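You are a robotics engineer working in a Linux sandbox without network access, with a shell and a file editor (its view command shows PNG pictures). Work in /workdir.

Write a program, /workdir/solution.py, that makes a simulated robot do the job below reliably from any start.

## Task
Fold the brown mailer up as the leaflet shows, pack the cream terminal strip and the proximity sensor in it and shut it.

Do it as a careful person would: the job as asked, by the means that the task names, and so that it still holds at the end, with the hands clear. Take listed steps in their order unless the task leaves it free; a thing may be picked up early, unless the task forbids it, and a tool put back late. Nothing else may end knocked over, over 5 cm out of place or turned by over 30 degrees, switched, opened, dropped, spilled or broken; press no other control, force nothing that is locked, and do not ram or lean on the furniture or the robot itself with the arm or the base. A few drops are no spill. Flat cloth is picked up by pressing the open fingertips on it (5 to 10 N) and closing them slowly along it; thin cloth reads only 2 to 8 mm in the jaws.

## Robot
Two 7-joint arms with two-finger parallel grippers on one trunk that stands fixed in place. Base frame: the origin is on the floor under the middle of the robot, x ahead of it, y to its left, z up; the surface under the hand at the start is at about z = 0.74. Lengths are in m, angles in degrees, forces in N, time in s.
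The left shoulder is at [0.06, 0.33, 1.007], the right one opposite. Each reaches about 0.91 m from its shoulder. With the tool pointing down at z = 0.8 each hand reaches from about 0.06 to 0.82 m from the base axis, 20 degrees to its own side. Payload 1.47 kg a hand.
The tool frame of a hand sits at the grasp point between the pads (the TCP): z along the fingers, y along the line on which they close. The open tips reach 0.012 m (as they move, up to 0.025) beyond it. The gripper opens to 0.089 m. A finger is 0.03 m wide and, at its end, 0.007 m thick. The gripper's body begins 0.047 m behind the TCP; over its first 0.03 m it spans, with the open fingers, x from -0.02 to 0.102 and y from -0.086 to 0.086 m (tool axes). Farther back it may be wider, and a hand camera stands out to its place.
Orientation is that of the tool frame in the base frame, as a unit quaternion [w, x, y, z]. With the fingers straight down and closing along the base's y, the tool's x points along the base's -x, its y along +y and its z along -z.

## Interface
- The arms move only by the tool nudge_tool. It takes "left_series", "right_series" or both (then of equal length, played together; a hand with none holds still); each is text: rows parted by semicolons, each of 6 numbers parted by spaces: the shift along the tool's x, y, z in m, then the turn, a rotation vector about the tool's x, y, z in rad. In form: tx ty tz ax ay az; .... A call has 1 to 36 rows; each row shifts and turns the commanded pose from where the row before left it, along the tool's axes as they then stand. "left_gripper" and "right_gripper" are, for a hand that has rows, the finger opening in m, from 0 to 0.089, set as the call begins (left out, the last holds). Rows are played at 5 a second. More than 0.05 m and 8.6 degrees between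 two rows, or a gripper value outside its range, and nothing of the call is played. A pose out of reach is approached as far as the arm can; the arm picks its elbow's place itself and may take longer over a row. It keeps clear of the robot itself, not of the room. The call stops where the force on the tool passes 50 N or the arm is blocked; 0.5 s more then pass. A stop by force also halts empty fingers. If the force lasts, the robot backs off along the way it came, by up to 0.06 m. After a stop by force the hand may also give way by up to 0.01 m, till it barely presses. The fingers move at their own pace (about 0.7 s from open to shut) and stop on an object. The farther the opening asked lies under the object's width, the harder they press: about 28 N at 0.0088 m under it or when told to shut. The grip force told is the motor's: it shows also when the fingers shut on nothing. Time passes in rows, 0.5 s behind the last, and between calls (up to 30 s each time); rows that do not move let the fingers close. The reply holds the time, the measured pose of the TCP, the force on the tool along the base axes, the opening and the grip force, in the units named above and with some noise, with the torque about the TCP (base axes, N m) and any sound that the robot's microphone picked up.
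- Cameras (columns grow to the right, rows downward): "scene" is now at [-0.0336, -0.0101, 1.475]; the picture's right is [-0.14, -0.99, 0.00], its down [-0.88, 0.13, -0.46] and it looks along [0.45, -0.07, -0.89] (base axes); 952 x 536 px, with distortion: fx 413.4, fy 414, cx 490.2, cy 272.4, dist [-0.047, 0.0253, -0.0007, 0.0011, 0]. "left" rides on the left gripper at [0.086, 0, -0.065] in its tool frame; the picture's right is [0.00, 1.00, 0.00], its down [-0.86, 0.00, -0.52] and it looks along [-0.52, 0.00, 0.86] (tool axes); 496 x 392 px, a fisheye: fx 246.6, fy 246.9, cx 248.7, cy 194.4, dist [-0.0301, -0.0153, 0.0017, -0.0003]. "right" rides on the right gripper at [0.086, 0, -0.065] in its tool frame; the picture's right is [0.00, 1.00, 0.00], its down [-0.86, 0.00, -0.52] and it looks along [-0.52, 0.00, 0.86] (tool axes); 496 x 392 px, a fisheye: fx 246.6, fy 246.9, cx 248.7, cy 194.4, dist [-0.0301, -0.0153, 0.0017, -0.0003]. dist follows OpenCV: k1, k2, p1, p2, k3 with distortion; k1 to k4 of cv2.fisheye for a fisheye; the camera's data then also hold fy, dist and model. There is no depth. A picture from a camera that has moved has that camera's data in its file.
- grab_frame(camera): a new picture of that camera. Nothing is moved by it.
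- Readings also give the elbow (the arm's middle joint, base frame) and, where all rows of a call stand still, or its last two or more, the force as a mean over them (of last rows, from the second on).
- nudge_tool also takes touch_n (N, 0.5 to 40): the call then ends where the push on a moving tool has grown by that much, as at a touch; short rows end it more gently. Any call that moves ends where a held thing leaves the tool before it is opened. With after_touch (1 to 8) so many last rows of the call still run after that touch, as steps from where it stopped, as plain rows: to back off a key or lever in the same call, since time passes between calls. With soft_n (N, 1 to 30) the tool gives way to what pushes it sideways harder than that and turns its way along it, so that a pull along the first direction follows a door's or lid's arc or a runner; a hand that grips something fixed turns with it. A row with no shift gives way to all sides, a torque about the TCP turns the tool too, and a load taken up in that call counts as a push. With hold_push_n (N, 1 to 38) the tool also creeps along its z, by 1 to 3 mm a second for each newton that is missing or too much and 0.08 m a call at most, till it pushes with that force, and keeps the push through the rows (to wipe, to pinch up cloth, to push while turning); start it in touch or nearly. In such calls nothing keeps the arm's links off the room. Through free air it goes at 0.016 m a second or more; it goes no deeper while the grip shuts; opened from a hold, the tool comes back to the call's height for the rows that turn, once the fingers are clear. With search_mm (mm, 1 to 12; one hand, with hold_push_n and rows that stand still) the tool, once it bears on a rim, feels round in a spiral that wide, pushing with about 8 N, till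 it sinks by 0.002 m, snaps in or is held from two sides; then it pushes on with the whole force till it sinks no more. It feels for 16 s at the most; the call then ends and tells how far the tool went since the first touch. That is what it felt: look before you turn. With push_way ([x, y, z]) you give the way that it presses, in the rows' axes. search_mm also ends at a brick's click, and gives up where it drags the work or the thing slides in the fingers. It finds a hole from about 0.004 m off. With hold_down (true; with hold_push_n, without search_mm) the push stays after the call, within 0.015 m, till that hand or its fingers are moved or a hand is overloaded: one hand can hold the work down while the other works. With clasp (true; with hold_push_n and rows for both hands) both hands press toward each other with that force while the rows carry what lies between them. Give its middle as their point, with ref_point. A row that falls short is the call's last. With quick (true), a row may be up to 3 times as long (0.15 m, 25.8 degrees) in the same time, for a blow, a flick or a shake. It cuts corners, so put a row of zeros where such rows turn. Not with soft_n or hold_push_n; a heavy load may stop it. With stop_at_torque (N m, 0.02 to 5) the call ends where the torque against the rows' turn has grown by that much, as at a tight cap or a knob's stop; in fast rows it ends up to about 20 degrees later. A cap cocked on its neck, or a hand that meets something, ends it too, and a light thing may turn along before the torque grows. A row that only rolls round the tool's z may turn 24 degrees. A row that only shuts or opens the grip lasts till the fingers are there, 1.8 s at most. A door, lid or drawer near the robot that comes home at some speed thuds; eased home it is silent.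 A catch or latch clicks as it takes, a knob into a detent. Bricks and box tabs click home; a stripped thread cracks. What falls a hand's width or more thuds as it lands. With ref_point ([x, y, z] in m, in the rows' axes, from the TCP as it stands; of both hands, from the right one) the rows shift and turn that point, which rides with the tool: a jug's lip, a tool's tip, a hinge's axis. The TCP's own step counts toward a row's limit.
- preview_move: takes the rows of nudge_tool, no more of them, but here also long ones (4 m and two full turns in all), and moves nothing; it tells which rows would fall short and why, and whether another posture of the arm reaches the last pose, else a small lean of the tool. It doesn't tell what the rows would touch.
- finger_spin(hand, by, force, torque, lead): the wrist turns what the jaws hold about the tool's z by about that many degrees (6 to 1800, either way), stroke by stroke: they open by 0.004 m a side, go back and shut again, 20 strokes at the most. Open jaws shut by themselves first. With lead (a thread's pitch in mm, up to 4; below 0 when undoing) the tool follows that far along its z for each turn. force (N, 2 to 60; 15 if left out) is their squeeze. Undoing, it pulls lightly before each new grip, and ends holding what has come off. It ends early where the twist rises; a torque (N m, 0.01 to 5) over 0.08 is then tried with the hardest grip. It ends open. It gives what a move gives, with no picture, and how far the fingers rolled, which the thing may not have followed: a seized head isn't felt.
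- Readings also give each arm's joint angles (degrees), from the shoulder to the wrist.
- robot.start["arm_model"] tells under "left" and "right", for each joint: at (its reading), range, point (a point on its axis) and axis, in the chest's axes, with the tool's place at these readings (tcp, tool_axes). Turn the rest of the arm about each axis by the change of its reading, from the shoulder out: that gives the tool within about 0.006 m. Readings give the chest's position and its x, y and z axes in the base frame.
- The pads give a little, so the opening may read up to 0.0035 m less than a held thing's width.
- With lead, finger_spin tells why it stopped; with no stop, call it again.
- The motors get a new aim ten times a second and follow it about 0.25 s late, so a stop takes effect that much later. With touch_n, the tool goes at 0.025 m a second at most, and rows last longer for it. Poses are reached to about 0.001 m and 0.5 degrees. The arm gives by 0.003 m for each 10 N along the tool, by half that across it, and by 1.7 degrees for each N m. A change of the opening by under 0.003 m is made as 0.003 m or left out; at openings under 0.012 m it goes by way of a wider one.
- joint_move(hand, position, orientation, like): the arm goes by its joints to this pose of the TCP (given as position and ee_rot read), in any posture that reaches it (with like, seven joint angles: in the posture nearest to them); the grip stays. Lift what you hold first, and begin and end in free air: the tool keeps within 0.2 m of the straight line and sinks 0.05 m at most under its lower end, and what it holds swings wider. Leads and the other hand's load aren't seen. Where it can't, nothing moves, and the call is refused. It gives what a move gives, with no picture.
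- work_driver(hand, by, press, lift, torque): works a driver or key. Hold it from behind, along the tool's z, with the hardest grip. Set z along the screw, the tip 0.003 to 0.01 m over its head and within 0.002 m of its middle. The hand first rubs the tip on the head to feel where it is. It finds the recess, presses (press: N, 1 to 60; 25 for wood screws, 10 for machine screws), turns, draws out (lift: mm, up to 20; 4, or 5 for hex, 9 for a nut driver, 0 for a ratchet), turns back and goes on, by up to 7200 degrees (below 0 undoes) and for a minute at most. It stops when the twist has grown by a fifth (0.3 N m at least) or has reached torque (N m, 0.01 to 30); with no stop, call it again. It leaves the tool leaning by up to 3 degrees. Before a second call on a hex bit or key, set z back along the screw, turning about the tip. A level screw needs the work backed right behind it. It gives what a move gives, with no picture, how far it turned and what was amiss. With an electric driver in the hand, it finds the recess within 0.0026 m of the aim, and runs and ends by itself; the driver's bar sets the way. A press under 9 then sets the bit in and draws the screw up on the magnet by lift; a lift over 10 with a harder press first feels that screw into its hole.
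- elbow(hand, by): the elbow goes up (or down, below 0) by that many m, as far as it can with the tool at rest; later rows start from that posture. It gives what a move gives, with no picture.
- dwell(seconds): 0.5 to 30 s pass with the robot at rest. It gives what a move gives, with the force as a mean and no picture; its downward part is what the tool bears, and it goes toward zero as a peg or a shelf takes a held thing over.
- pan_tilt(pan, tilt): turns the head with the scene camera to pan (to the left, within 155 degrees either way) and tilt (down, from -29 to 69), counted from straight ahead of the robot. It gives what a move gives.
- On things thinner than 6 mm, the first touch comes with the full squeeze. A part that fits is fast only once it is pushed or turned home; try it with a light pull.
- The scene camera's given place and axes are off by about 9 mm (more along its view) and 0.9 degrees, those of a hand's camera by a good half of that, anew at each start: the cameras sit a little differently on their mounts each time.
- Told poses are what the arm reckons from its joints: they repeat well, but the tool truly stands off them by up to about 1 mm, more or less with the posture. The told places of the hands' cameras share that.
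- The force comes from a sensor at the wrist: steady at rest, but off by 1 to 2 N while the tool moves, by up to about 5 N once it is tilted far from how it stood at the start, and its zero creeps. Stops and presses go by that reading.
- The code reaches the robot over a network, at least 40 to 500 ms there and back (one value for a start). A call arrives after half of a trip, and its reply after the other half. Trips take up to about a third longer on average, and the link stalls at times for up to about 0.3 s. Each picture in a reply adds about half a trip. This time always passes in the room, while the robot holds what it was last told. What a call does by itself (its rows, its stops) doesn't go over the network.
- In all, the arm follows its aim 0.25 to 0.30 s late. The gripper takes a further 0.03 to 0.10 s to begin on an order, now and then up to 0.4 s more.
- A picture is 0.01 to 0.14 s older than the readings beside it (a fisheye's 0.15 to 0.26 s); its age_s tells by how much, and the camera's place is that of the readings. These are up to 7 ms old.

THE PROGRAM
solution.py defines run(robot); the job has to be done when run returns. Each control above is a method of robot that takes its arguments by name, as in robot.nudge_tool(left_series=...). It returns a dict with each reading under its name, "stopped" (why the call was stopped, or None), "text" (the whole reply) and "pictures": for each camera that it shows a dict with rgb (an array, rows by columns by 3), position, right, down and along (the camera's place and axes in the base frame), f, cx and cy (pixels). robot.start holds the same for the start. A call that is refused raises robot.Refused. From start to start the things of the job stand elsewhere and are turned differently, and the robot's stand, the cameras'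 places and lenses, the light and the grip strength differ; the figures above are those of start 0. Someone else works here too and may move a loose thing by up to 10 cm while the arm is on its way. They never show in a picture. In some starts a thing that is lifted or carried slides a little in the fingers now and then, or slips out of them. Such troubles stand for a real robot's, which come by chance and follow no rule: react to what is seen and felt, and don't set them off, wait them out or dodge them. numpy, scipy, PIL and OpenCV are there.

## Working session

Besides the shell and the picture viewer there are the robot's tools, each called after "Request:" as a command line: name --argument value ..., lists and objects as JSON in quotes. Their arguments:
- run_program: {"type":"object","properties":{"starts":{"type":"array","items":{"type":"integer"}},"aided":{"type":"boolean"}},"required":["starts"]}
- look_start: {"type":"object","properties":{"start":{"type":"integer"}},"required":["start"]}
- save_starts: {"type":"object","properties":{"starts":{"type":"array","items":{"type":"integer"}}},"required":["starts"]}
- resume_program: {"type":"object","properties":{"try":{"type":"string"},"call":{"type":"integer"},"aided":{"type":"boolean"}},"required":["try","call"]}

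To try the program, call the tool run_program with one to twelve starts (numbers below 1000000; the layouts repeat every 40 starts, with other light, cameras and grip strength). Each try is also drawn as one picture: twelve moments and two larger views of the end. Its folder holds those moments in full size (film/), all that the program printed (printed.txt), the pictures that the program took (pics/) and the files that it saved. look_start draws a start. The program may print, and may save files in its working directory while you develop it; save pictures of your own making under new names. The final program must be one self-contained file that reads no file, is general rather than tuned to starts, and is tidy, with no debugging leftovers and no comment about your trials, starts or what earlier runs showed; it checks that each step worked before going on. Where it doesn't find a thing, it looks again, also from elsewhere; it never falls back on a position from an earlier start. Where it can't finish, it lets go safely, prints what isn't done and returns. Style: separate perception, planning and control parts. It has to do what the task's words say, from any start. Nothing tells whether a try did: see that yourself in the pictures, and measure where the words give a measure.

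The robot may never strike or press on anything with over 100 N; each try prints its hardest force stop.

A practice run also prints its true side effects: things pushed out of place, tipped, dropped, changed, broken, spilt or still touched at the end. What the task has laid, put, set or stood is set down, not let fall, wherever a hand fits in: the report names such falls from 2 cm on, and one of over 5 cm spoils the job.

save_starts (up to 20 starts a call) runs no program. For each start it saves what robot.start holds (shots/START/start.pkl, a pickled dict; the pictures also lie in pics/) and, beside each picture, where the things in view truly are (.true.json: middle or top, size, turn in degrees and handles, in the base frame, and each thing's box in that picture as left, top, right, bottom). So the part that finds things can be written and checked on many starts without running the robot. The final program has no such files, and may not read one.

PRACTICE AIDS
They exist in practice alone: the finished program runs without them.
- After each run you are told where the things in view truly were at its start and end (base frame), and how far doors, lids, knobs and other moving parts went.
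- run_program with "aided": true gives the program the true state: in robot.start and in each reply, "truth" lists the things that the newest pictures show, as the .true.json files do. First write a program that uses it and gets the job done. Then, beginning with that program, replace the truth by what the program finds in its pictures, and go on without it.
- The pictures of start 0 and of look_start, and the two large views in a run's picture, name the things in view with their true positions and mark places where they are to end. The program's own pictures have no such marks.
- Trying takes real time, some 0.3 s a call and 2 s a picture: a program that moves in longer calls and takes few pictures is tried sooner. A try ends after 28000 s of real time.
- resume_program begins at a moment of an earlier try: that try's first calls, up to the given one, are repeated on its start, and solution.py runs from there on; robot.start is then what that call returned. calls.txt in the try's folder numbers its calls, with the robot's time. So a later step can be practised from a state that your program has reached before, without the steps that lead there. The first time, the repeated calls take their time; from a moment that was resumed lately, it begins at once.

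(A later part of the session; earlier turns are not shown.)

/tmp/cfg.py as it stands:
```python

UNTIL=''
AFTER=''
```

```bash
cd /workdir; cat src/g_job.py; cat dev/b.sh; cat dev/hook.py
```

```text
# ======================================================================================
# The job
# ======================================================================================

TRIES = 3
SET_TIME = 12
WORST_COST = 25


def holds_card(opening):
    return CARD - 1.6 < opening < CARD + 2.5


def holds(part, opening):
    return part.width - 12 < opening < part.width + 4


class Job:
    """The steps of the leaflet, each checked before the next begins."""

    def __init__(self, robot):
        self.rig, self.sight, self.planner = Rig(robot), Sight(), Planner(robot.start)
        self.mailer = self.table = self.holder = None
        self.loose, self.packed = (), {}

    # ---- Looking

    def look(self, camera):
        if camera != "scene":
            self.rig.wait(0.5)
        return self.sight.view(camera, self.rig.picture(camera))

    def find_mailer(self, hands=()):
        """Looks where the mailer is now and how far its loose creases are bent; gives how far it has moved."""
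        sight, before = self.sight, self.mailer
        views = [self.look(camera) for camera in ("scene", *(NAME[side] for side in hands))]
        mailer = sight.fit(views, before, creases=self.loose)
        if sight.agreement(views[0], mailer) < 0.85:
            rough = sight.search(views[0], sight.search(views[0], before, range(-48, 49, 6)), range(-6, 7, 3))
            mailer = max(mailer, sight.fit(views, rough, creases=self.loose), key=lambda guess: sight.agreement(views[0], guess))
        if sight.agreement(views[0], mailer) < 0.6:
            raise Failed("the mailer is not seen in the shape that it should have")
        self.mailer = mailer
        distance, angle = gap(before.frame, mailer.frame)
        return distance + 2 * angle

    def expect(self, folds):
        self.mailer = self.mailer.folded(folds)

    # ---- Going out and coming home

    def options(self, side, ways, frame=None, others=None):
        frame = self.mailer.frame if frame is None else frame
        return self.planner.options(side, ways, frame, self.rig.joints(side), {None: self.rig.joints(-side), **(others or {})})

    def set_out(self, side, ways, opening, frame=None, others=None):
        """Chooses a way and swings the arm, at home, into the posture for it."""
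        trouble = "no posture suits its way"
        for option in self.options(side, ways, frame, others)[:4]:
            if option.cost < WORST_COST:
                try:
                    self.rig.swing(side, option.home, option.joints)
                except Failed as failure:
                    trouble = failure
                    continue
                self.rig.grip(side, opening)
                return Trip(self.rig, side, option.way, self.mailer.frame if frame is None else frame)
        raise Failed(f"the {NAME[side]} hand cannot set out: {trouble}")

    def go_home(self, side):
        self.rig.settle(side)
        self.rig.move(side, [self.planner.home(side, self.rig.pose(side)[:3, :3])], step=40, turn_step=8)

    def let_go(self, trip, opening=None):
        if opening:
            trip.grip(opening)
        self.rig.settle(trip.side)
        trip.go("leave")
        self.go_home(trip.side)

    def nearer_hand(self):
        return LEFT if self.mailer.y >= 0 else RIGHT

    def approach(self, side, make_ways, opening):
        """Brings a hand up to the loose mailer, and starts afresh if that has been moved meanwhile."""
        for _ in range(TRIES):
            trip = self.set_out(side, make_ways(), opening)
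            self.rig.move(side, trip.poses("approach")[:1], step=35)
            if self.find_mailer() < 12:
                trip.frame = self.mailer.frame
                trip.go("approach")
                return trip
            self.go_home(side)
            self.find_mailer()
        raise Failed("the mailer does not lie still")

    def hold_down(self, side, make_ways, force, leeway):
        for _ in range(TRIES):
            trip = self.approach(side, make_ways, 0)
            height = trip.touch("touch", 3)
            if height is not None and height < 11:
                self.rig.press_down(side, force)
                if self.find_mailer() < leeway:
                    return trip
            self.let_go(trip)
            self.find_mailer()
        raise Failed(f"the {NAME[side]} hand does not get the mailer under its fingers")

    def pinch(self, side, make_ways, opening):
        for _ in range(TRIES):
            trip = self.approach(side, make_ways, opening)
            if holds_card(trip.grip(0)):
                trip.go("set", step=10, turn_step=3)
                return trip
            self.let_go(trip, opening)
            self.find_mailer()
        raise Failed(f"the {NAME[side]} hand does not get the card between its fingers")

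    def pinch_front(self, side):
        trip = self.pinch(side, lambda: ways_to_pinch_front(side, self.mailer.folds["front"]), 36)
        self.expect({"front": 89.5})
        self.find_mailer()
        return trip

    # ---- The steps

    def survey(self):
        """Finds the blank and, from several sides, how the cameras sit."""
        rig, sight = self.rig, self.sight
        for side in NAME:
            pose = rig.pose(side)
            rig.move(side, [shifted(pose, (0, 0, max(0, TABLE_Z + 300 - pose[2, 3])))], FULL_OPENING)
            self.go_home(side)
        for pan, tilt in ((0, 58), (-25, 55), (25, 55), (0, 40)):
            rig.call("pan_tilt", pan=pan, tilt=tilt)
            view = self.look("scene")
            self.mailer = sight.fit([view], sight.search(view, Mailer(450, 0, 0), range(-75, 76, 3)), 30)
            if sight.agreement(view, self.mailer) > 0.6:
                break
        else:
            raise Failed("the blank is not found")
        self.planner.middle = self.mailer.y
        self.planner.room = sight.survey_table(view, self.mailer).ends
        for side in NAME:
            self.go_home(side)

        for _ in range(TRIES):
            views = [self.look("scene")]
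            for side in NAME:
                trip = self.set_out(side, ways_to_survey(side), FULL_OPENING, pose_of((min(self.mailer.x + 20, 520), self.mailer.y, TABLE_Z)))
                for leg in trip.way:
                    trip.go(leg, step=45, turn_step=8)
                    views.append(self.look(NAME[side]))
                self.go_home(side)
            views.append(self.look("scene"))
            mailer = sight.fit(views, self.mailer, 30, calibrate=True, reaches=(24, 12, 6, 3, 2))
            if min(sight.agreement(view, mailer) for view in views) > 0.85:
                self.mailer, self.table = mailer, sight.survey_table(views[-1], mailer)
                return
            sight.mounts = Sight().mounts
            self.find_mailer()
        raise Failed("the pictures of the blank do not agree")

    def lift_front_edge(self, trip):
        """Rubs the front edge up with one fingertip, which presses toward the held back crease."""
        rig, side = self.rig, trip.side
        trip.go("approach", grip=LIFT_OPENING)
        height = trip.touch("touch", 2)
        if height is None or height > 12:
            return False
        frame, trip.frame = trip.frame, shifted(trip.frame, (0, 0, height - 2 * CARD))
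        trip.go("seat", step=4)
        rig.wait(0.5)
        zero = rig.force(side)

        def rub(poses, tilt, force):
            way = frame[:3, :3] @ ry(tilt) @ (1, 0, 0)
            rig.push(side, poses, max(1, force - zero @ way), way)

        rub([rig.aims[side]] * 5, 0, 5)
        for low, high in zip(LIFT_ANGLES, LIFT_ANGLES[1:]):
            rub(trip.poses(f"lift {high}"), (low + high) / 2 + 4, 5)
        rub(trip.poses("lower"), (LIFT_ANGLES[-1] + LIFT_RETURN) / 2 + 2, 3)
        rig.settle(side)
        trip.go("free")
        trip.frame = frame
        return True

    def choose_lifter(self, goal):
        """The hand that had better lift the front edge while the other holds the back wall."""
        def cost(side):
            joints, frame = self.rig.joints(side), self.mailer.frame
            hold = self.options(-side, ways_to_hold_back_wall(-side))[0]
            holding = self.planner.posture_at(-side, hold, frame, "approach", joints)
            others = {None: holding, "lay": hold.joints}
            return hold.cost + self.options(side, ways_to_lift(side, np.linalg.solve(frame, goal.frame)), others=others)[0].cost

        return min(NAME, key=cost)

    def raise_front_wall(self):
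        rig, goal = self.rig, choose_work_place(self.table, self.mailer)
        side = self.choose_lifter(goal)
        parked = rig.joints(-side)
        for _ in range(TRIES):
            holder = self.hold_down(-side, lambda: ways_to_hold_back_wall(-side), 25, 6)
            trip = self.set_out(side, ways_to_lift(side, np.linalg.solve(self.mailer.frame, goal.frame)), LIFT_OPENING, others={"lay": parked})
            if self.lift_front_edge(trip):
                trip.go("scoop", grip=SCOOP_OPENING, step=15)
                trip.go("pinch", step=6, turn_step=3)
                if holds_card(trip.grip(0)):
                    break
                trip.grip(SCOOP_OPENING)
            rig.move(side, [shifted(rig.aims[side], (0, 0, 60))])
            self.go_home(side)
            self.let_go(holder)
            self.find_mailer()
        else:
            raise Failed("the front edge does not come up")
        rig.wait(SET_TIME)
        trip.go("rock")
        self.let_go(holder)
        trip.go("lay")
        trip.go("drag", step=10, turn_step=3)
        trip.go("bend")
        rig.wait(SET_TIME)
        trip.go("ease")
        self.planner.middle = goal.y
        self.let_go(trip, 30)
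        self.go_home(-side)
        self.mailer, self.loose = goal.folded({"front": 85, "back": 40}), ("back",)
        self.find_mailer([side])

    def raise_back_wall(self):
        side = self.nearer_hand()
        holder = self.hold_down(-side, lambda: ways_to_hold_outer_wall(-side), 20, 14)
        for _ in range(TRIES):
            trip = self.set_out(side, ways_to_bend_back_wall(side, self.mailer.folds["back"]), 0)
            trip.go("approach")
            trip.go("raise", step=10)
            trip.go("bend")
            self.rig.wait(SET_TIME)
            trip.go("ease", step=12)
            self.let_go(trip)
            self.expect({"back": 80})
            self.find_mailer([side])
            if self.mailer.folds["back"] > 62:
                self.let_go(holder)
                return
        raise Failed("the back wall does not stay up")

    def fold_ear(self, trip, wall):
        """Overbends an ear and tells whether it was felt to push back."""
        rig, side = self.rig, trip.side
        rig.move(side, trip.poses(f"bend {wall}")[:1], step=30)
        trip.go(f"bend {wall}", step=12)
        rig.wait(SET_TIME)
        bent = rig.force(side)
        trip.go(f"ease {wall}")
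        rig.wait(1)
        return 0.4 < np.linalg.norm(bent - rig.force(side)) < 8

    def fold_ears(self, side):
        """Folds in the two ears on one side while the other hand holds the front wall; gives that hold."""
        holder, walls = self.pinch_front(-side), ["back", "front"]
        for _ in range(TRIES):
            trip = self.set_out(side, ways_to_fold_ears(side, self.mailer.folds), 0)
            walls = [wall for wall in walls if not self.fold_ear(trip, wall)]
            self.go_home(side)
            self.expect({f"{NAME[side]} {wall} ear": 83 for wall in ("back", "front") if wall not in walls})
            self.find_mailer()
            if not walls:
                return holder
        raise Failed(f"the {NAME[side]} {walls[0]} ear does not fold")

    def roll_in(self, side, holder):
        """Raises a side wall and rolls its inner wall in till its tabs click home."""
        rig, level = self.rig, self.rig.aims[holder.side]
        trip = self.set_out(side, ways_to_roll_in(side), 0)

        def tip_mailer(angles):
            pose = np.linalg.solve(trip.frame, level)
            rig.move(holder.side, [trip.frame @ rolled(holder.side, pose, angle) for angle in angles])

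        tip_mailer(span(0, TIPPED, 1.5))
        trip.go("approach", step=30)
        trip.go("under", step=10)
        tip_mailer(span(TIPPED, 0, 1.5))
        trip.go("raise", step=8)
        rig.move(side, trip.poses("over")[:1], ROLL_IN[0][0])
        trip.go("over", step=6)
        rig.wait(10)
        clicks = rig.clicks
        for (opening, *_), pose in zip(ROLL_IN, trip.poses("roll")):
            rig.move(side, [pose], opening, step=4)
        for _ in range(TRIES):
            trip.grip(18)
            if trip.grip(4) < 10.5:
                break
        trip.grip(22)
        rig.move(side, trip.poses("clear")[:1])
        trip.go("clear", grip=0)
        height = trip.touch("press", 20)
        self.let_go(trip)
        name = NAME[side]
        self.expect({f"{name} outer": 90, f"{name} top": 80, f"{name} inner": 99, "front": 89, "back": 88,
                                          f"{name} front ear": 90, f"{name} back ear": 90})
        if rig.clicks == clicks:
            raise Failed(f"the {name} side wall does not click home")

    def fold_sides(self):
        near = self.nearer_hand()
        self.let_go(self.fold_ears(-near), 36)
        self.expect({"front": 85})
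        former = self.fold_ears(near)
        holder = self.pinch(near, lambda: ways_to_pinch_tuck(near, self.mailer.folds["back"]), 70)
        self.let_go(former, 36)
        self.expect({"front": 85, "back": 91})
        self.find_mailer()
        self.roll_in(-near, holder)
        self.let_go(holder, 50)
        self.loose = ("lid",)
        holder = self.pinch_front(-near)
        self.roll_in(near, holder)
        self.let_go(holder, 36)
        self.find_mailer()

    def find_part(self, part):
        """Looks for a part on the table, first with the head and then with the hands."""
        foot = self.sight.part_on_table(self.look("scene"), part, self.mailer, WITHIN_REACH)
        for side in (part.side, -part.side):
            if foot is None:
                trip = self.set_out(side, ways_to_scan(side), FULL_OPENING)
                for leg in trip.way:
                    if foot is None:
                        trip.go(leg, step=40)
                        around = Plan.around(self.rig.pose(side)[:, 3], 340, 2.0)
                        foot = self.sight.part_on_table(self.look(NAME[side]), part, self.mailer, around)
                self.go_home(side)
        return foot

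    def pick_up(self, part, foot):
        """Takes a part off the table; gives the trip that it is on, or None if it was not got."""
        rig = self.rig
        side = LEFT if foot[1, 3] > self.mailer.y else RIGHT
        trip = self.set_out(side, ways_to_pack(side, part, np.linalg.solve(self.mailer.frame, foot)), PICK_OPENING)
        for _ in range(TRIES):
            trip.go("hover", step=30)
            seen = self.sight.part_on_table(self.look(NAME[side]), part, self.mailer, Plan.around(foot[:, 3], 190, 1.0))
            if seen is None:
                break
            moved, foot = gap(foot, seen)[0], seen
            trip.way = min(ways_to_pack(side, part, np.linalg.solve(trip.frame, foot)),
                           key=lambda way: gap(trip.frame @ way["hover"][0], rig.aims[side])[1])
            if moved < 25:
                rig.move(side, trip.poses("take")[:1])
                if not rig.touch(side, trip.poses("take")[1:], 8, step=5) and holds(part, trip.grip(0)):
                    return trip
                trip.grip(PICK_OPENING)
        rig.move(side, [shifted(rig.aims[side], (0, 0, 40))])
        self.go_home(side)
        return None

    def lay_in(self, part, trip):
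        """Carries a part into the mailer and sets it down there, unless it is lost on the way."""
        rig, side = self.rig, trip.side
        for leg in ("lift", "carry", "lower"):
            if leg == "carry":
                self.find_mailer()
                trip.frame = self.mailer.frame
            if rig.play(side, densify(rig.aims[side], trip.poses(leg), 14, 6)) or not holds(part, rig.opening(side)):
                rig.move(side, [shifted(rig.aims[side], (0, 0, max(0, TABLE_Z + 130 - rig.aims[side][2, 3])))])
                return
        trip.touch("touch", 3)
        trip.grip(rig.opening(side) + 9)
        trip.go("leave", step=12)

    def pack(self):
        for part in PARTS:
            for _ in range(TRIES + 2):
                self.find_mailer()
                foot = self.find_part(part)
                if foot is None:
                    raise Failed(f"the {part.name} is not found")
                trip = self.pick_up(part, foot)
                if trip:
                    self.lay_in(part, trip)
                    trip.go("inspect", grip=FULL_OPENING, step=30)
                    foot = self.sight.part_in_mailer(self.look(NAME[trip.side]), part, self.mailer, self.packed)
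                    self.go_home(trip.side)
                    if foot is not None:
                        self.packed[part] = np.linalg.solve(self.mailer.frame, foot)
                        break
            else:
                raise Failed(f"the {part.name} does not get into the mailer")

    def fold_wing(self, side):
        """Folds a wing against the lid and keeps it squeezed there."""
        rig = self.rig
        trip = self.set_out(side, ways_to_fold_wing(side), WING_OPENING)
        rig.move(side, trip.poses("bend")[:1], step=30)
        trip.go("bend", step=12)
        for (opening, _), pose in zip(WING_SQUEEZE, trip.poses("squeeze")):
            rig.move(side, [pose], opening, step=5)
        self.expect({f"{NAME[side]} wing": 170})
        if not 2 * CARD - 1 < rig.opening(side) < 4 * CARD:
            raise Failed(f"the {NAME[side]} wing is not between the fingers")
        return trip

    def leave_wing(self, trip):
        self.let_go(trip, 24)
        self.expect({f"{NAME[trip.side]} wing": 103})

    def fold_flaps(self):
        """Folds the wings and the tuck; one hand always keeps the mailer in its place."""
        near = self.nearer_hand()
        self.find_mailer()
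        tuck = self.pinch(near, lambda: ways_to_fold_tuck(near, self.mailer.folds), 44)
        self.expect({**UPRIGHT, "lid": 0})
        self.find_mailer()
        first = self.fold_wing(-near)
        tuck.go("bend")
        self.rig.wait(SET_TIME)
        tuck.go("ease")
        self.let_go(tuck, 30)
        self.expect({"tuck": 70})
        second = self.fold_wing(near)
        self.leave_wing(first)
        self.holder = self.hold_down(-near, lambda: ways_to_hold_wall_top(-near), 12, 6)
        self.leave_wing(second)

    def shut(self):
        rig, holder = self.rig, self.holder
        side = -holder.side
        self.find_mailer()
        trip = self.set_out(side, ways_to_lower_lid(side), STRADDLE_OPENING)
        trip.go("approach")
        trip.go("bend", step=8)
        trip.go("lower", step=8)
        presser = Trip(rig, -side, way_to_press_lid(-side), trip.frame)
        rig.settle(-side)
        rig.move(-side, [shifted(rig.aims[-side], (0, 0, 15))])
        presser.go("approach")
        presser.touch("touch", 2)
        trip.go("free", grip=STRADDLE_OPENING + 12)
        self.let_go(trip)
        blocked = presser.touch("press", 15)
        rig.wait(SET_TIME)
        self.let_go(presser)
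        self.expect({"lid": 90, "tuck": 90, "left wing": 90, "right wing": 90})
        self.find_mailer([-side])

    def give_up(self):
        pass


def run(robot):
    job = Job(robot)
    steps = [("find the blank", job.survey), ("fold the front wall up", job.raise_front_wall),
             ("fold the back wall up", job.raise_back_wall), ("fold the ears and the side walls in", job.fold_sides),
             ("pack the parts", job.pack), ("fold the wings and the tuck", job.fold_flaps), ("shut the lid", job.shut)]
    for number, (_, step) in enumerate(steps):
        try:
            step()
        except Failed as failure:
            job.give_up()
            print(f"Stopped: {failure}. Not done: {'; '.join(what for what, _ in steps[number:])}.")
            return
    print("The mailer is folded, packed and shut.")
#!/bin/bash
# b.sh final | b.sh [until] [run after]
cd /workdir
if [ "$1" = final ]; then cat src/[a-z]_*.py > solution.py; else
python3 - "$@" <<'PY' > /tmp/cfg.py
import sys,pickle,base64
a=sys.argv[1:]+['']*3
print('\nUNTIL=%r\nAFTER=%r'%(a[0],a[2]))
if a[2]:
    model,st=pickle.load(open('runs/%s/states.pkl'%a[1],'rb'))
    print('STATE=%r'%base64.b64encode(pickle.dumps((model,st[a[2]])))); print('resume at call',st[a[2]][0],file=sys.stderr)
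PY
cat src/[a-z]_*.py /tmp/cfg.py dev/hook.py > solution.py; fi
python3 -m py_compile solution.py


# ---- dev only
import pickle, sys, time, base64, traceback
np.set_printoptions(suppress=True, precision=1, linewidth=200)
SHORT = {'front wall':'F','back wall':'B','left front ear':'lfe','right front ear':'rfe','left back ear':'lbe','right back ear':'rbe','left outer wall':'lo','right outer wall':'ro','left wall top':'lt','right wall top':'rt','left inner wall':'li','right inner wall':'ri','lid':'lid','left lid wing':'lw','right lid wing':'rw','tuck flap':'tuck'}
class D: job = None; lines = []; truth = {}; states = {}; shown = {}; n = 0; base = 0; pics = []
def log(*a): D.lines.append(' '.join(str(v) for v in a))
def take(rep):
    for t in rep.get('truth') or []: D.truth[t['name']] = t
def tstate(full=False):
    m = D.truth.get('brown mailer')
    if not m: return ''
    s = 'T(%.0f %.0f z%.0f y%.1f t%.0f)' % (1000 * m['centre'][0], 1000 * m['centre'][1], 1000 * m['centre'][2] - 741, (m['yaw'] + 180) % 180 - 90, m['tilt'])
    for k, v in SHORT.items():
        t = D.truth.get('brown mailer ' + k)
        if t and (abs(t['now'] - D.shown.get(v, 0)) > 1.5 or (full and abs(t['now']) > 1.5)):
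            s += ' %s=%.0f' % (v, t['now']); D.shown[v] = t['now']
    for k in ('cream terminal strip', 'proximity sensor'):
        t = D.truth.get(k)
        if t and (np.abs(np.array(t['centre']) - D.shown.get(k, 0)).max() > .0025):
            s += ' %s(%.0f %.0f z%.0f y%.0f t%.0f)' % (k.split()[-1], *(1000 * np.array(t['centre']) - (0, 0, 740)), t['yaw'], t['tilt']); D.shown[k] = np.array(t['centre'])
    return s
def where():
    names = []
    f = sys._getframe(2)
    while f and len(names) < 9:
        me = f.f_locals.get('self')
        if isinstance(me, Trip) and f.f_code.co_name in ('go', 'touch'): names.append('+'.join(f.f_locals.get('legs') or [f.f_locals.get('leg')]))
        elif isinstance(me, Job): names.append(f.f_code.co_name); break
        f = f.f_back
    return '/'.join(reversed(names))
_call = Rig.call
def call(self, control, **a):
    try: r = _call(self, control, **a)
    except Failed as f: log('REFUSED', f); raise
    finally: D.n += 1
    take(self.readings)
    side = LEFT if ('left_series' in a or a.get('hand') == 'left') else RIGHT if ('right_series' in a or a.get('hand') == 'right') else getattr(D, 'side', LEFT)
    D.side = side
    p = self.pose(side); tip = apply(p, (0, 0, finger_length(min(self.opening(side), 89))))
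    fr = D.job.mailer.frame if D.job and D.job.mailer else np.eye(4)
    heard = [l for l in self.readings['text'].splitlines() if l.startswith('heard')]
    log('%3d %5.0fs %-26s %s %-4s p%s o%.1f f%s' % (D.base + D.n, self.readings['time_s'], where(), NAME[side][0], control[:4], apply(np.linalg.inv(fr), tip), self.opening(side), fr[:3, :3].T @ self.force(side)), tstate(), ('STOP ' + str(r)[:90]) if r else '', *heard)
    return r
Rig.call = call
def picture(self, camera):
    rep = self.robot.grab_frame(camera=camera); D.n += 1; take(rep)
    D.pics.append((D.base + D.n, camera, {k: (v[::1] if k == 'rgb' else v) for k, v in rep['pictures'][camera].items()}, dict(D.truth), D.job.mailer))
    return rep['pictures'][camera]
Rig.picture = picture
_find = Job.find_mailer
def find(self, *a, **k):
    t = time.process_time(); r = _find(self, *a, **k); m = self.mailer; T = D.truth.get('brown mailer')
    err = ' err(%.1f %.1f %.1f)' % (m.x - 1000 * T['centre'][0], m.y - 1000 * T['centre'][1], m.yaw - ((T['yaw'] + 180) % 180 - 90)) if T else ''
    log('%3d    FIND %.1f %.1f %.1f moved %.1f%s ag %.2f cpu %.1f' % (D.base + D.n, m.x, m.y, m.yaw, r, err, D.ag, time.process_time() - t), ' '.join('%s=%.0f' % (c, m.folds[c]) for c in self.loose), tstate())
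    return r
Job.find_mailer = find
_ag = Sight.agreement
def ag(self, *a):
    D.ag = _ag(self, *a); return D.ag
Sight.agreement = ag
_set = Job.set_out
def set_out(self, side, ways, *a, **k):
    keep = Planner.options
    def spy(*b, **c):
        o = keep(*b, **c); D.best = o[0] if o else None; return o
    Planner.options = spy
    try: return _set(self, side, ways, *a, **k)
    finally:
        Planner.options = keep
        if D.best: log('       PLAN', NAME[side], 'way', [w is D.best.way for w in ways].index(True), 'cost %.1f' % D.best.cost, D.best.joints.round())
Job.set_out = set_out
_mp = match_part
def match_part(image, plan, part, looks):
    r = _mp(image, plan, part, looks); T = [t for k, t in D.truth.items() if k.endswith(part.name)]
    err = ' err(%.1f %.1f %.1f)' % (r[1] - 1000 * T[0]['centre'][0], r[2] - 1000 * T[0]['centre'][1], (r[3] - T[0]['yaw'] + 90) % 180 - 90) if T else ''
    log('       PART', part.name, 'score %.2f at %.0f %.0f %.0f' % r, err, 'local', apply(np.linalg.inv(D.job.mailer.frame), (r[1], r[2], 740))[:2])
    return r
def wrap(name):
    f = getattr(Job, name)
    def g(self, *a, **k):
        if name in SKIP: return
        log('==', name, a); r = f(self, *a, **k)
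        m = self.mailer
        D.states[name] = (D.base + D.n, self.sight.mounts, self.sight.casts, (m.x, m.y, m.yaw, m.folds), vars(self.table), self.planner.middle, self.planner.room)
        log('== done', name, 'call', D.base + D.n, tstate(True))
        if name == UNTIL: raise Failed('dev stop')
        return r
    setattr(Job, name, g)
STEPS = [n for n in ('survey', 'raise_front_wall', 'raise_back_wall', 'fold_sides', 'pack', 'fold_flaps', 'shut') if hasattr(Job, n)]
SKIP = STEPS[:STEPS.index(AFTER) + 1] if AFTER else []
for n in STEPS: wrap(n)
_init = Job.__init__
def init(self, robot):
    if AFTER:
        model, st = pickle.loads(base64.b64decode(STATE))
        robot.start.update({k: v for k, v in model.items() if k not in robot.start or k == 'arm_model'})
    _init(self, robot); D.job = self; take(robot.start)
    D.model = {k: robot.start[k] for k in ('arm_model', 'chest position', 'chest axes')}
    if AFTER:
        D.base, self.sight.mounts, self.sight.casts, m, t, self.planner.middle, self.planner.room = st
        self.mailer, self.table = Mailer(*m), Table(**t); self.loose = ('back',) if 'wall' in AFTER else () if AFTER == 'survey' else ('lid',)
Job.__init__ = init
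_run = run
def run(robot):
    try: _run(robot)
    except Exception: log(traceback.format_exc()); print(traceback.format_exc()[-600:])
    finally:
        open('log.txt', 'w').write('\n'.join(D.lines) + '\n')
        pickle.dump((D.model, D.states), open('states.pkl', 'wb'))
        pickle.dump([(n, c, p, t, m and (m.x, m.y, m.yaw, m.folds)) for n, c, p, t, m in D.pics], open('pics.pkl', 'wb'))
```

```bash
cd /workdir; for s in 6 8 13 16; do echo "=== $s"; grep -n "PLAN\|== \|REFUSED\|STOP\|PART" runs/045_start$s/log.txt | cut -c1-220 | tail -32; echo ...; tail -8 runs/045_start$s/log.txt | cut -c1-260; done
```

```text
=== 6
80: 80   185s hold_down/touch            r nudg p[  -0.5 -143.3   10.7] o0.0 f[ 0.  -0.7  0.1] T(433 14 z1 y6.0 t0) STOP stopped in row 8 (right hand): the force on the tool changed by as much as was asked; the 
85:       PLAN left way 0 cost 0.9 [ 26. -29. -35. 125.   4.  79.  89.]
99:== done raise_back_wall call 98 T(431 14 z1 y7.0 t0) F=85 B=80
100:== fold_sides ()
103:       PLAN left way 0 cost 1.3 [ 50. -44. -49. 128. -14.  74. 106.]
112:       PLAN right way 0 cost 0.6 [-11. -20. -11. 134.  50.  84. 154.]
130:       PLAN right way 0 cost 0.6 [-60. -31.  35. 125.  36.  90.  50.]
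139:       PLAN left way 0 cost 0.8 [-29. -21.   2. 136.  56.  82. 156.]
154:       PLAN left way 0 cost 0.4 [  6. -26. -19. 128.  13.  74.  82.]
166:       PLAN right way 1 cost 2.3 [-59. -26.  29. 137.  66.  93. -44.]
178:170   468s roll_in                    r nudg p[-20.1 -74.   30.7] o42.0 f[-0.7  0.4  1.1] T(423 12 z1 y7.0 t0) ri=38 STOP stopped in row 2 (right hand): the held thing left the tool; the commanded pose is now the
190:182   486s roll_in/press              r nudg p[-13.2 -89.7  70.9] o0.0 f[-0.8  0.2  2.5] T(427 12 z1 y7.0 t0) rt=92 ri=87 STOP stopped in row 9 (right hand): the force on the tool changed by as much as was asked; the
198:       PLAN right way 0 cost 0.8 [ 114.   31. -140.  123.   35.   95.   50.]
207:       PLAN left way 0 cost 1.9 [  69.  -88.  -65.  138.  -32.   62. -142.]
219:209   554s roll_in                    l nudg p[-5.8 74.4 31.4] o42.0 f[0.2 0.3 1.1] T(429 12 z1 y7.0 t0) li=34 STOP stopped in row 2 (left hand): the held thing left the tool; the commanded pose is now the 
221:211   556s roll_in                    l nudg p[-4.6 77.7 27.2] o35.2 f[-0.2 -0.7  2.7] T(430 12 z1 y7.0 t0) li=45 STOP stopped in row 2 (left hand): the held thing left the tool; the commanded pose is now the 
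239:== done fold_sides call 228 T(429 13 z0 y7.0 t0) F=90 B=89 lfe=90 rfe=90 lbe=90 rbe=90 lo=90 ro=90 lt=90 rt=92 li=90 ri=87
240:== pack ()
242:       PART terminal strip score 0.89 at 388 308 283  err(2.5 1.5 -1.0) local [-10.8 297.9]
245:       PLAN left way 1 cost 1.4 [ 86. -64. -51. 119. -55. 116. -40.]
248:       PART terminal strip score 0.92 at 384 308 283  err(-1.5 2.5 -1.0) local [-14.6 299.3]
257:244   614s lay_in/touch               l nudg p[ 0.6 23.2  8.5] o30.0 f[ 0.3 -0.   0.5] T(429 13 z0 y7.0 t0) strip(427 35 z11 y-174 t0) STOP stopped in row 8 (left hand): the force on the tool changed by as much as wa
262:       PART terminal strip score 0.67 at 409 43 280  err(-17.9 7.6 -86.0) local [-18.6  32.2]
265:       PART proximity sensor score 0.91 at 378 -372 253  err(-0.5 0.5 0.0) local [ -95.7 -376.7]
268:       PLAN right way 1 cost 15.7 [  73.   69. -131.  120.   58.  119.   48.]
271:       PART proximity sensor score 0.88 at 384 -360 73  err(5.5 12.5 0.0) local [ -88.4 -365.5]
279:265   656s lay_in/touch               r nudg p[ -2.3 -22.7   8.7] o27.5 f[-0.5  0.2  0.6] T(429 13 z0 y7.0 t0) sensor(423 -12 z15 y-173 t0) STOP stopped in row 8 (right hand): the force on the tool changed by as much
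284:       PART proximity sensor score 0.76 at 414 -37 90  err(-8.9 -24.7 84.0) local [-22.4 -46.8]
286:== done pack call 271 T(429 13 z0 y7.0 t0) F=90 B=89 lfe=90 rfe=90 lbe=90 rbe=90 lo=90 ro=90 lt=90 rt=92 li=90 ri=87
287:== fold_flaps ()
291:       PLAN left way 0 cost 3.8 [ 58. -47. -79. 139.  42.  71.  63.]
298:       PLAN right way 0 cost 59.5 [  45.  -16.  -68.  133.   52.   97. -128.]
...
       PLAN left way 0 cost 3.8 [ 58. -47. -79. 139.  42.  71.  63.]
275   678s approach                   l nudg p[ 53.9 131.3 217.8] o44.5 f[-0.1  0.8  0.3] T(429 13 z0 y7.0 t0) 
276    FIND 431.1 12.6 6.3 moved 0.1 err(2.1 -0.4 -0.7) ag 0.96 cpu 0.3 lid=4 T(429 13 z0 y7.0 t0)
277   680s approach/approach          l nudg p[ 54.2  51.6 218.3] o44.5 f[ 0.2  1.2 -0.2] T(429 13 z0 y7.0 t0) 
278   682s pinch                      l nudg p[ 53.5  50.6 218.1] o3.2 f[-0.1  1.   0.1] T(429 13 z0 y7.0 t0) 
279   682s pinch/set                  l nudg p[ 56.2  50.5 218.6] o2.7 f[-0.1  1.6  2.9] T(430 13 z0 y7.0 t0) lid=0 tuck=0 
280    FIND 431.3 12.5 6.2 moved 0.3 err(1.3 -0.5 -0.8) ag 0.96 cpu 0.3 lid=0 T(430 13 z0 y7.0 t0)
       PLAN right way 0 cost 59.5 [  45.  -16.  -68.  133.   52.   97. -128.]
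=== 8
1:== survey ()
11:       PLAN left way 0 cost 0.9 [107. -86. -46. 121. -53. 113. -93.]
21:       PLAN right way 0 cost 0.7 [  97.  -93.  -42.  112.  -58.  127. -111.]
29:== done survey call 34 T(312 -92 z0 y-9.0 t0)
30:== raise_front_wall ()
33:       PLAN right way 0 cost 0.4 [ 86. -82. -56. 109. -36. 116.  43.]
37: 40    61s hold_down/touch            r nudg p[96.2 -8.1  8.2] o0.0 f[-0.1 -0.4  1.8] T(312 -92 z1 y-9.0 t0) STOP stopped in row 8 (right hand): the force on the tool changed by as much as was asked; the 
42:       PLAN left way 1 cost 2.5 [ 57. -38. -39. 127. -25.  80. -72.]
44: 46    76s lift_front_edge/touch      l nudg p[-89.3  29.7   5. ] o40.3 f[-0.2  0.1  0.5] T(313 -92 z1 y-9.0 t0) STOP stopped in row 4 (left hand): the force on the tool changed by as much as was asked; the c
65:       PLAN right way 0 cost 0.3 [ 86. -82. -56. 109. -36. 116.  43.]
69: 70   125s hold_down/touch            r nudg p[98.7 -9.6  8.3] o0.0 f[-0.3 -0.3  1.3] T(313 -92 z1 y-9.0 t0) STOP stopped in row 7 (right hand): the force on the tool changed by as much as was asked; the 
74:       PLAN left way 1 cost 2.3 [ 55. -37. -38. 128. -24.  79. -73.]
76: 76   139s lift_front_edge/touch      l nudg p[-86.   25.5   5.2] o40.0 f[-0.   0.1  0.2] T(314 -91 z1 y-8.0 t0) STOP stopped in row 6 (left hand): the force on the tool changed by as much as was asked; the c
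104:== done raise_front_wall call 104 T(434 -73 z1 y0.0 t0) F=84 B=40
105:== raise_back_wall ()
108:       PLAN left way 0 cost 0.5 [  5. -25.  -9. 130.  27.  78.  81.]
112:110   237s hold_down/touch            l nudg p[  0.5 144.7  10.1] o0.0 f[ 0.3 -0.   0.9] T(434 -73 z1 y0.0 t0) STOP stopped in row 7 (left hand): the force on the tool changed by as much as was asked; the c
117:       PLAN right way 0 cost 0.8 [ 11. -20. -32. 119.   8.  85.  69.]
131:== done raise_back_wall call 128 T(433 -74 z1 y-1.0 t0) F=84 B=79
132:== fold_sides ()
135:       PLAN right way 0 cost 0.5 [-67. -23.  32. 121.  31.  88.  49.]
144:       PLAN left way 0 cost 0.8 [-35. -28.  19. 140.  65.  82. 158.]
162:       PLAN left way 0 cost 0.5 [-45. -33.  31. 129.  37.  84.  66.]
171:       PLAN right way 0 cost 0.6 [-34. -12.  -2. 127.  49.  92. 148.]
186:       PLAN right way 0 cost 0.4 [ -5. -20. -19. 122.  14.  80.  65.]
198:       PLAN left way 1 cost 2.8 [-54. -36.  33. 143.  77.  86. -35.]
227:       PLAN left way 0 cost 26.5 [ 15. -27. -15. 129.  14.  76.  88.]
...
210   518s roll_in/clear              l nudg p[-15.2  90.6  85.8] o0.0 f[ 0.1 -0.3  0.5] T(431 -72 z0 y0.0 t0) 
211   520s roll_in/press              l nudg p[-15.3  89.5  70.8] o0.0 f[-1.9  1.9 13.9] T(431 -72 z0 y0.0 t0) F=88 lt=81 li=99  heard: click, click
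212   522s let_go/leave               l nudg p[-14.2  90.9 107.6] o0.0 f[ 0.2 -0.2  0.3] T(431 -72 z1 y0.0 t0) lid=2 
213   524s go_home                    l nudg p[ 25.  385.3 296.9] o0.0 f[ 0.1 -0.   0.4] T(431 -72 z1 y0.0 t0) ro=0 
214   526s let_go                     r nudg p[ 51.7 -39.  197.4] o49.9 f[ 0.2 -0.2  0.3] T(431 -72 z0 y0.0 t0) 
215   527s let_go/leave               r nudg p[ 65.8 -41.3 262.9] o49.9 f[-0.  -0.6  0.4] T(431 -72 z0 y0.0 t0) 
216   530s go_home                    r nudg p[ -29.  -344.2  298.7] o49.9 f[ 0.4 -0.3  0.3] T(431 -72 z0 y0.0 t0) 
       PLAN left way 0 cost 26.5 [ 15. -27. -15. 129.  14.  76.  88.]
=== 13
1:== survey ()
11:       PLAN left way 0 cost 1.4 [  58.  -37.  -42.  127.  -13.   79. -132.]
21:       PLAN right way 0 cost 0.9 [  49.  -39.  -58.  117.  -20.   87. -155.]
29:== done survey call 34 T(374 -197 z0 y13.0 t0)
30:== raise_front_wall ()
33:       PLAN right way 0 cost 0.3 [ 12.  -6. -38. 106.   5. 107. -41.]
37: 40    70s hold_down/touch            r nudg p[99.1 -9.2  8.4] o0.0 f[0.6 0.1 0.9] T(374 -197 z1 y13.0 t0) STOP stopped in row 7 (right hand): the force on the tool changed by as much as was asked; the 
42:       PLAN left way 0 cost 8.3 [ 70. -44. -45. 126. -33.  85. 139.]
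44: 46    85s lift_front_edge/touch      l nudg p[-87.9  27.5   5.1] o40.5 f[ 0.1 -0.   0.1] T(375 -197 z1 y13.0 t0) STOP stopped in row 5 (left hand): the force on the tool changed by as much as was asked; the c
...
 49    92s lift_front_edge            l nudg p[-94.9  26.3   2.6] o41.1 f[-5.2  0.3 -0.3] T(378 -196 z1 y13.0 t0) 
 50    94s lift_front_edge            l nudg p[-91.3  26.6  31.5] o41.7 f[-7.2  1.8  0. ] T(379 -196 z9 y13.0 t8) F=4 B=8 
 51    97s lift_front_edge            l nudg p[-79.2  26.4  72.3] o41.7 f[-8.2  2.3  1.7] T(382 -195 z22 y13.0 t20) F=8 B=18 lid=2 
 52   100s lift_front_edge            l nudg p[-56.   26.2 110.2] o41.7 f[-6.8  1.6  2.8] T(389 -194 z33 y13.0 t35) B=34 
 53   102s lift_front_edge            l nudg p[-33.1  26.3 134.8] o41.1 f[-5.5  2.1  3.8] T(396 -192 z42 y13.0 t46) B=45 
 54   104s lift_front_edge            l nudg p[-61.8  26.5 103.9] o40.8 f[-3.2  0.   1.5] T(388 -194 z32 y13.0 t33) F=4 B=33 
 55   106s lift_front_edge/free       l nudg p[-108.    27.1  108. ] o40.5 f[-0.1  0.  -0.1] T(380 -196 z15 y13.0 t14) F=1 B=14 
 56   112s raise_front_wall/scoop     l nudg p[ 19.6  27.  141.5] o70.5 f[-1.6  0.4  0.3] T(407 -189 z52 y13.0 t61) F=4 B=59 
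=== 16
29:== done survey call 34 T(595 32 z0 y18.0 t0)
30:== raise_front_wall ()
33:       PLAN left way 0 cost 0.4 [ 88. -84. -54. 118. -36. 105.  60.]
37: 40    71s hold_down/touch            l nudg p[99.2  8.   8.1] o0.0 f[0.2 0.3 0.9] T(595 32 z1 y18.0 t0) STOP stopped in row 7 (left hand): the force on the tool changed by as much as was asked; the c
42:       PLAN right way 0 cost 1.5 [-70. -42.  44. 126.  32.  84.  35.]
44: 46    87s lift_front_edge/touch      r nudg p[-87.1 -28.4   5. ] o40.3 f[ 0.1 -0.1  0.3] T(597 30 z1 y18.0 t0) STOP stopped in row 5 (right hand): the force on the tool changed by as much as was asked; the 
72:== done raise_front_wall call 74 T(500 -1 z0 y0.0 t0) F=85 B=41
73:== raise_back_wall ()
76:       PLAN left way 0 cost 0.3 [ 87. -86. -53. 123. -41.  98. 135.]
80: 80   184s hold_down/touch            l nudg p[ -0.1 142.4  10.3] o0.0 f[1.  0.4 0.8] T(500 -1 z1 y0.0 t0) STOP stopped in row 8 (left hand): the force on the tool changed by as much as was asked; the c
85:       PLAN right way 2 cost 1.8 [-106.  -60.   50.  127.   71.  121.   54.]
99:== done raise_back_wall call 98 T(498 -2 z1 y-1.0 t0) F=85 B=80
100:== fold_sides ()
103:       PLAN right way 0 cost 0.5 [-64. -32.  36. 125.  38.  89.  54.]
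112:       PLAN left way 0 cost 0.9 [ -9. -21. -14. 135.  50.  81. 156.]
130:       PLAN left way 0 cost 0.5 [-64. -31.  36. 125.  37.  90.  52.]
139:       PLAN right way 0 cost 0.6 [-106.  -51.   55.  132.   79.  126.  140.]
154:       PLAN right way 0 cost 0.5 [  5. -26. -17. 128.  13.  75.  79.]
166:       PLAN left way 1 cost 1.8 [-90. -39.  49. 136.  76. 109. -48.]
197:       PLAN left way 0 cost 0.4 [-71. -32.  41. 122.  36.  95.  50.]
206:       PLAN right way 1 cost 4.7 [-86. -40.  46. 138.  79. 104. -43.]
236:== done fold_sides call 225 T(489 -2 z0 y-3.0 t0) F=89 B=89 lfe=90 rfe=90 lbe=90 rbe=90 lo=90 ro=90 lt=86 rt=87 li=93 ri=93
237:== pack ()
239:       PART terminal strip score 0.92 at 630 362 223  err(3.0 1.5 -2.0) local [117.6 373.3]
242:       PLAN left way 1 cost 4.1 [  66.  -52.  -47.  127.  -47.   90. -108.]
245:       PART terminal strip score 0.94 at 628 362 224  err(1.0 1.5 -0.5) local [115.6 373.1]
253:240   595s lay_in/touch               l nudg p[ 2.1 24.3  7.2] o29.9 f[1.5 0.3 0.5] T(489 -2 z0 y-3.0 t0) strip(491 21 z11 y-4 t0) STOP stopped in row 8 (left hand): the force on the tool changed by as much as was as
258:       PART terminal strip score 0.69 at 472 31 90  err(-19.0 9.4 -86.0) local [-19.1  32.9]
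261:       PART proximity sensor score 0.83 at 622 -270 287  err(-1.5 1.0 -2.0) local [ 150.3 -258.3]
264:       PLAN right way 0 cost 1.1 [ 45. -36. -38. 127. -33.  83. -91.]
267:       PART proximity sensor score 0.85 at 624 -271 288  err(-0.5 0.0 -0.5) local [ 151.4 -259.3]
274:       PART proximity sensor score 0.90 at 606 -221 288  err(-0.5 0.0 0.5) local [ 130.2 -210.5]
...
254   618s pick_up                    r nudg p[ 147.7 -254.4   37.9] o58.0 f[ 0.3  0.  -0.3] T(489 -2 z0 y-3.0 t0) sensor(597 -228 z12 y-71 t0) 
255   620s pick_up                    r nudg p[ 148.2 -254.4    8.2] o58.0 f[ 0.  -0.1 -0.5] T(489 -2 z0 y-3.0 t0) 
256   622s pick_up                    r nudg p[ 148.3 -255.1    4.4] o11.7 f[ 0.3 -0.2 -0.3] T(489 -2 z0 y-3.0 t0) sensor(606 -221 z12 y-72 t1) 
257   623s pick_up                    r nudg p[ 148.3 -254.     8.3] o58.5 f[-0.   0.2 -0.3] T(489 -2 z0 y-3.0 t0) 
258   625s pick_up/hover              r nudg p[ 148.3 -254.   123.8] o58.5 f[ 0.3  0.  -0.3] T(489 -2 z0 y-3.0 t0) 
259   626s look                       r dwel p[ 148.2 -253.7  123.4] o58.5 f[ 0.4  0.1 -0.3] T(489 -2 z0 y-3.0 t0) 
       PART proximity sensor score 0.90 at 606 -221 288  err(-0.5 0.0 0.5) local [ 130.2 -210.5]
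261   632s pick_up/hover              r nudg p[ 136.7 -219.3  123.6] o58.5 f[0.1 0.1 0.2] T(489 -2 z0 y-3.0 t0) 
```

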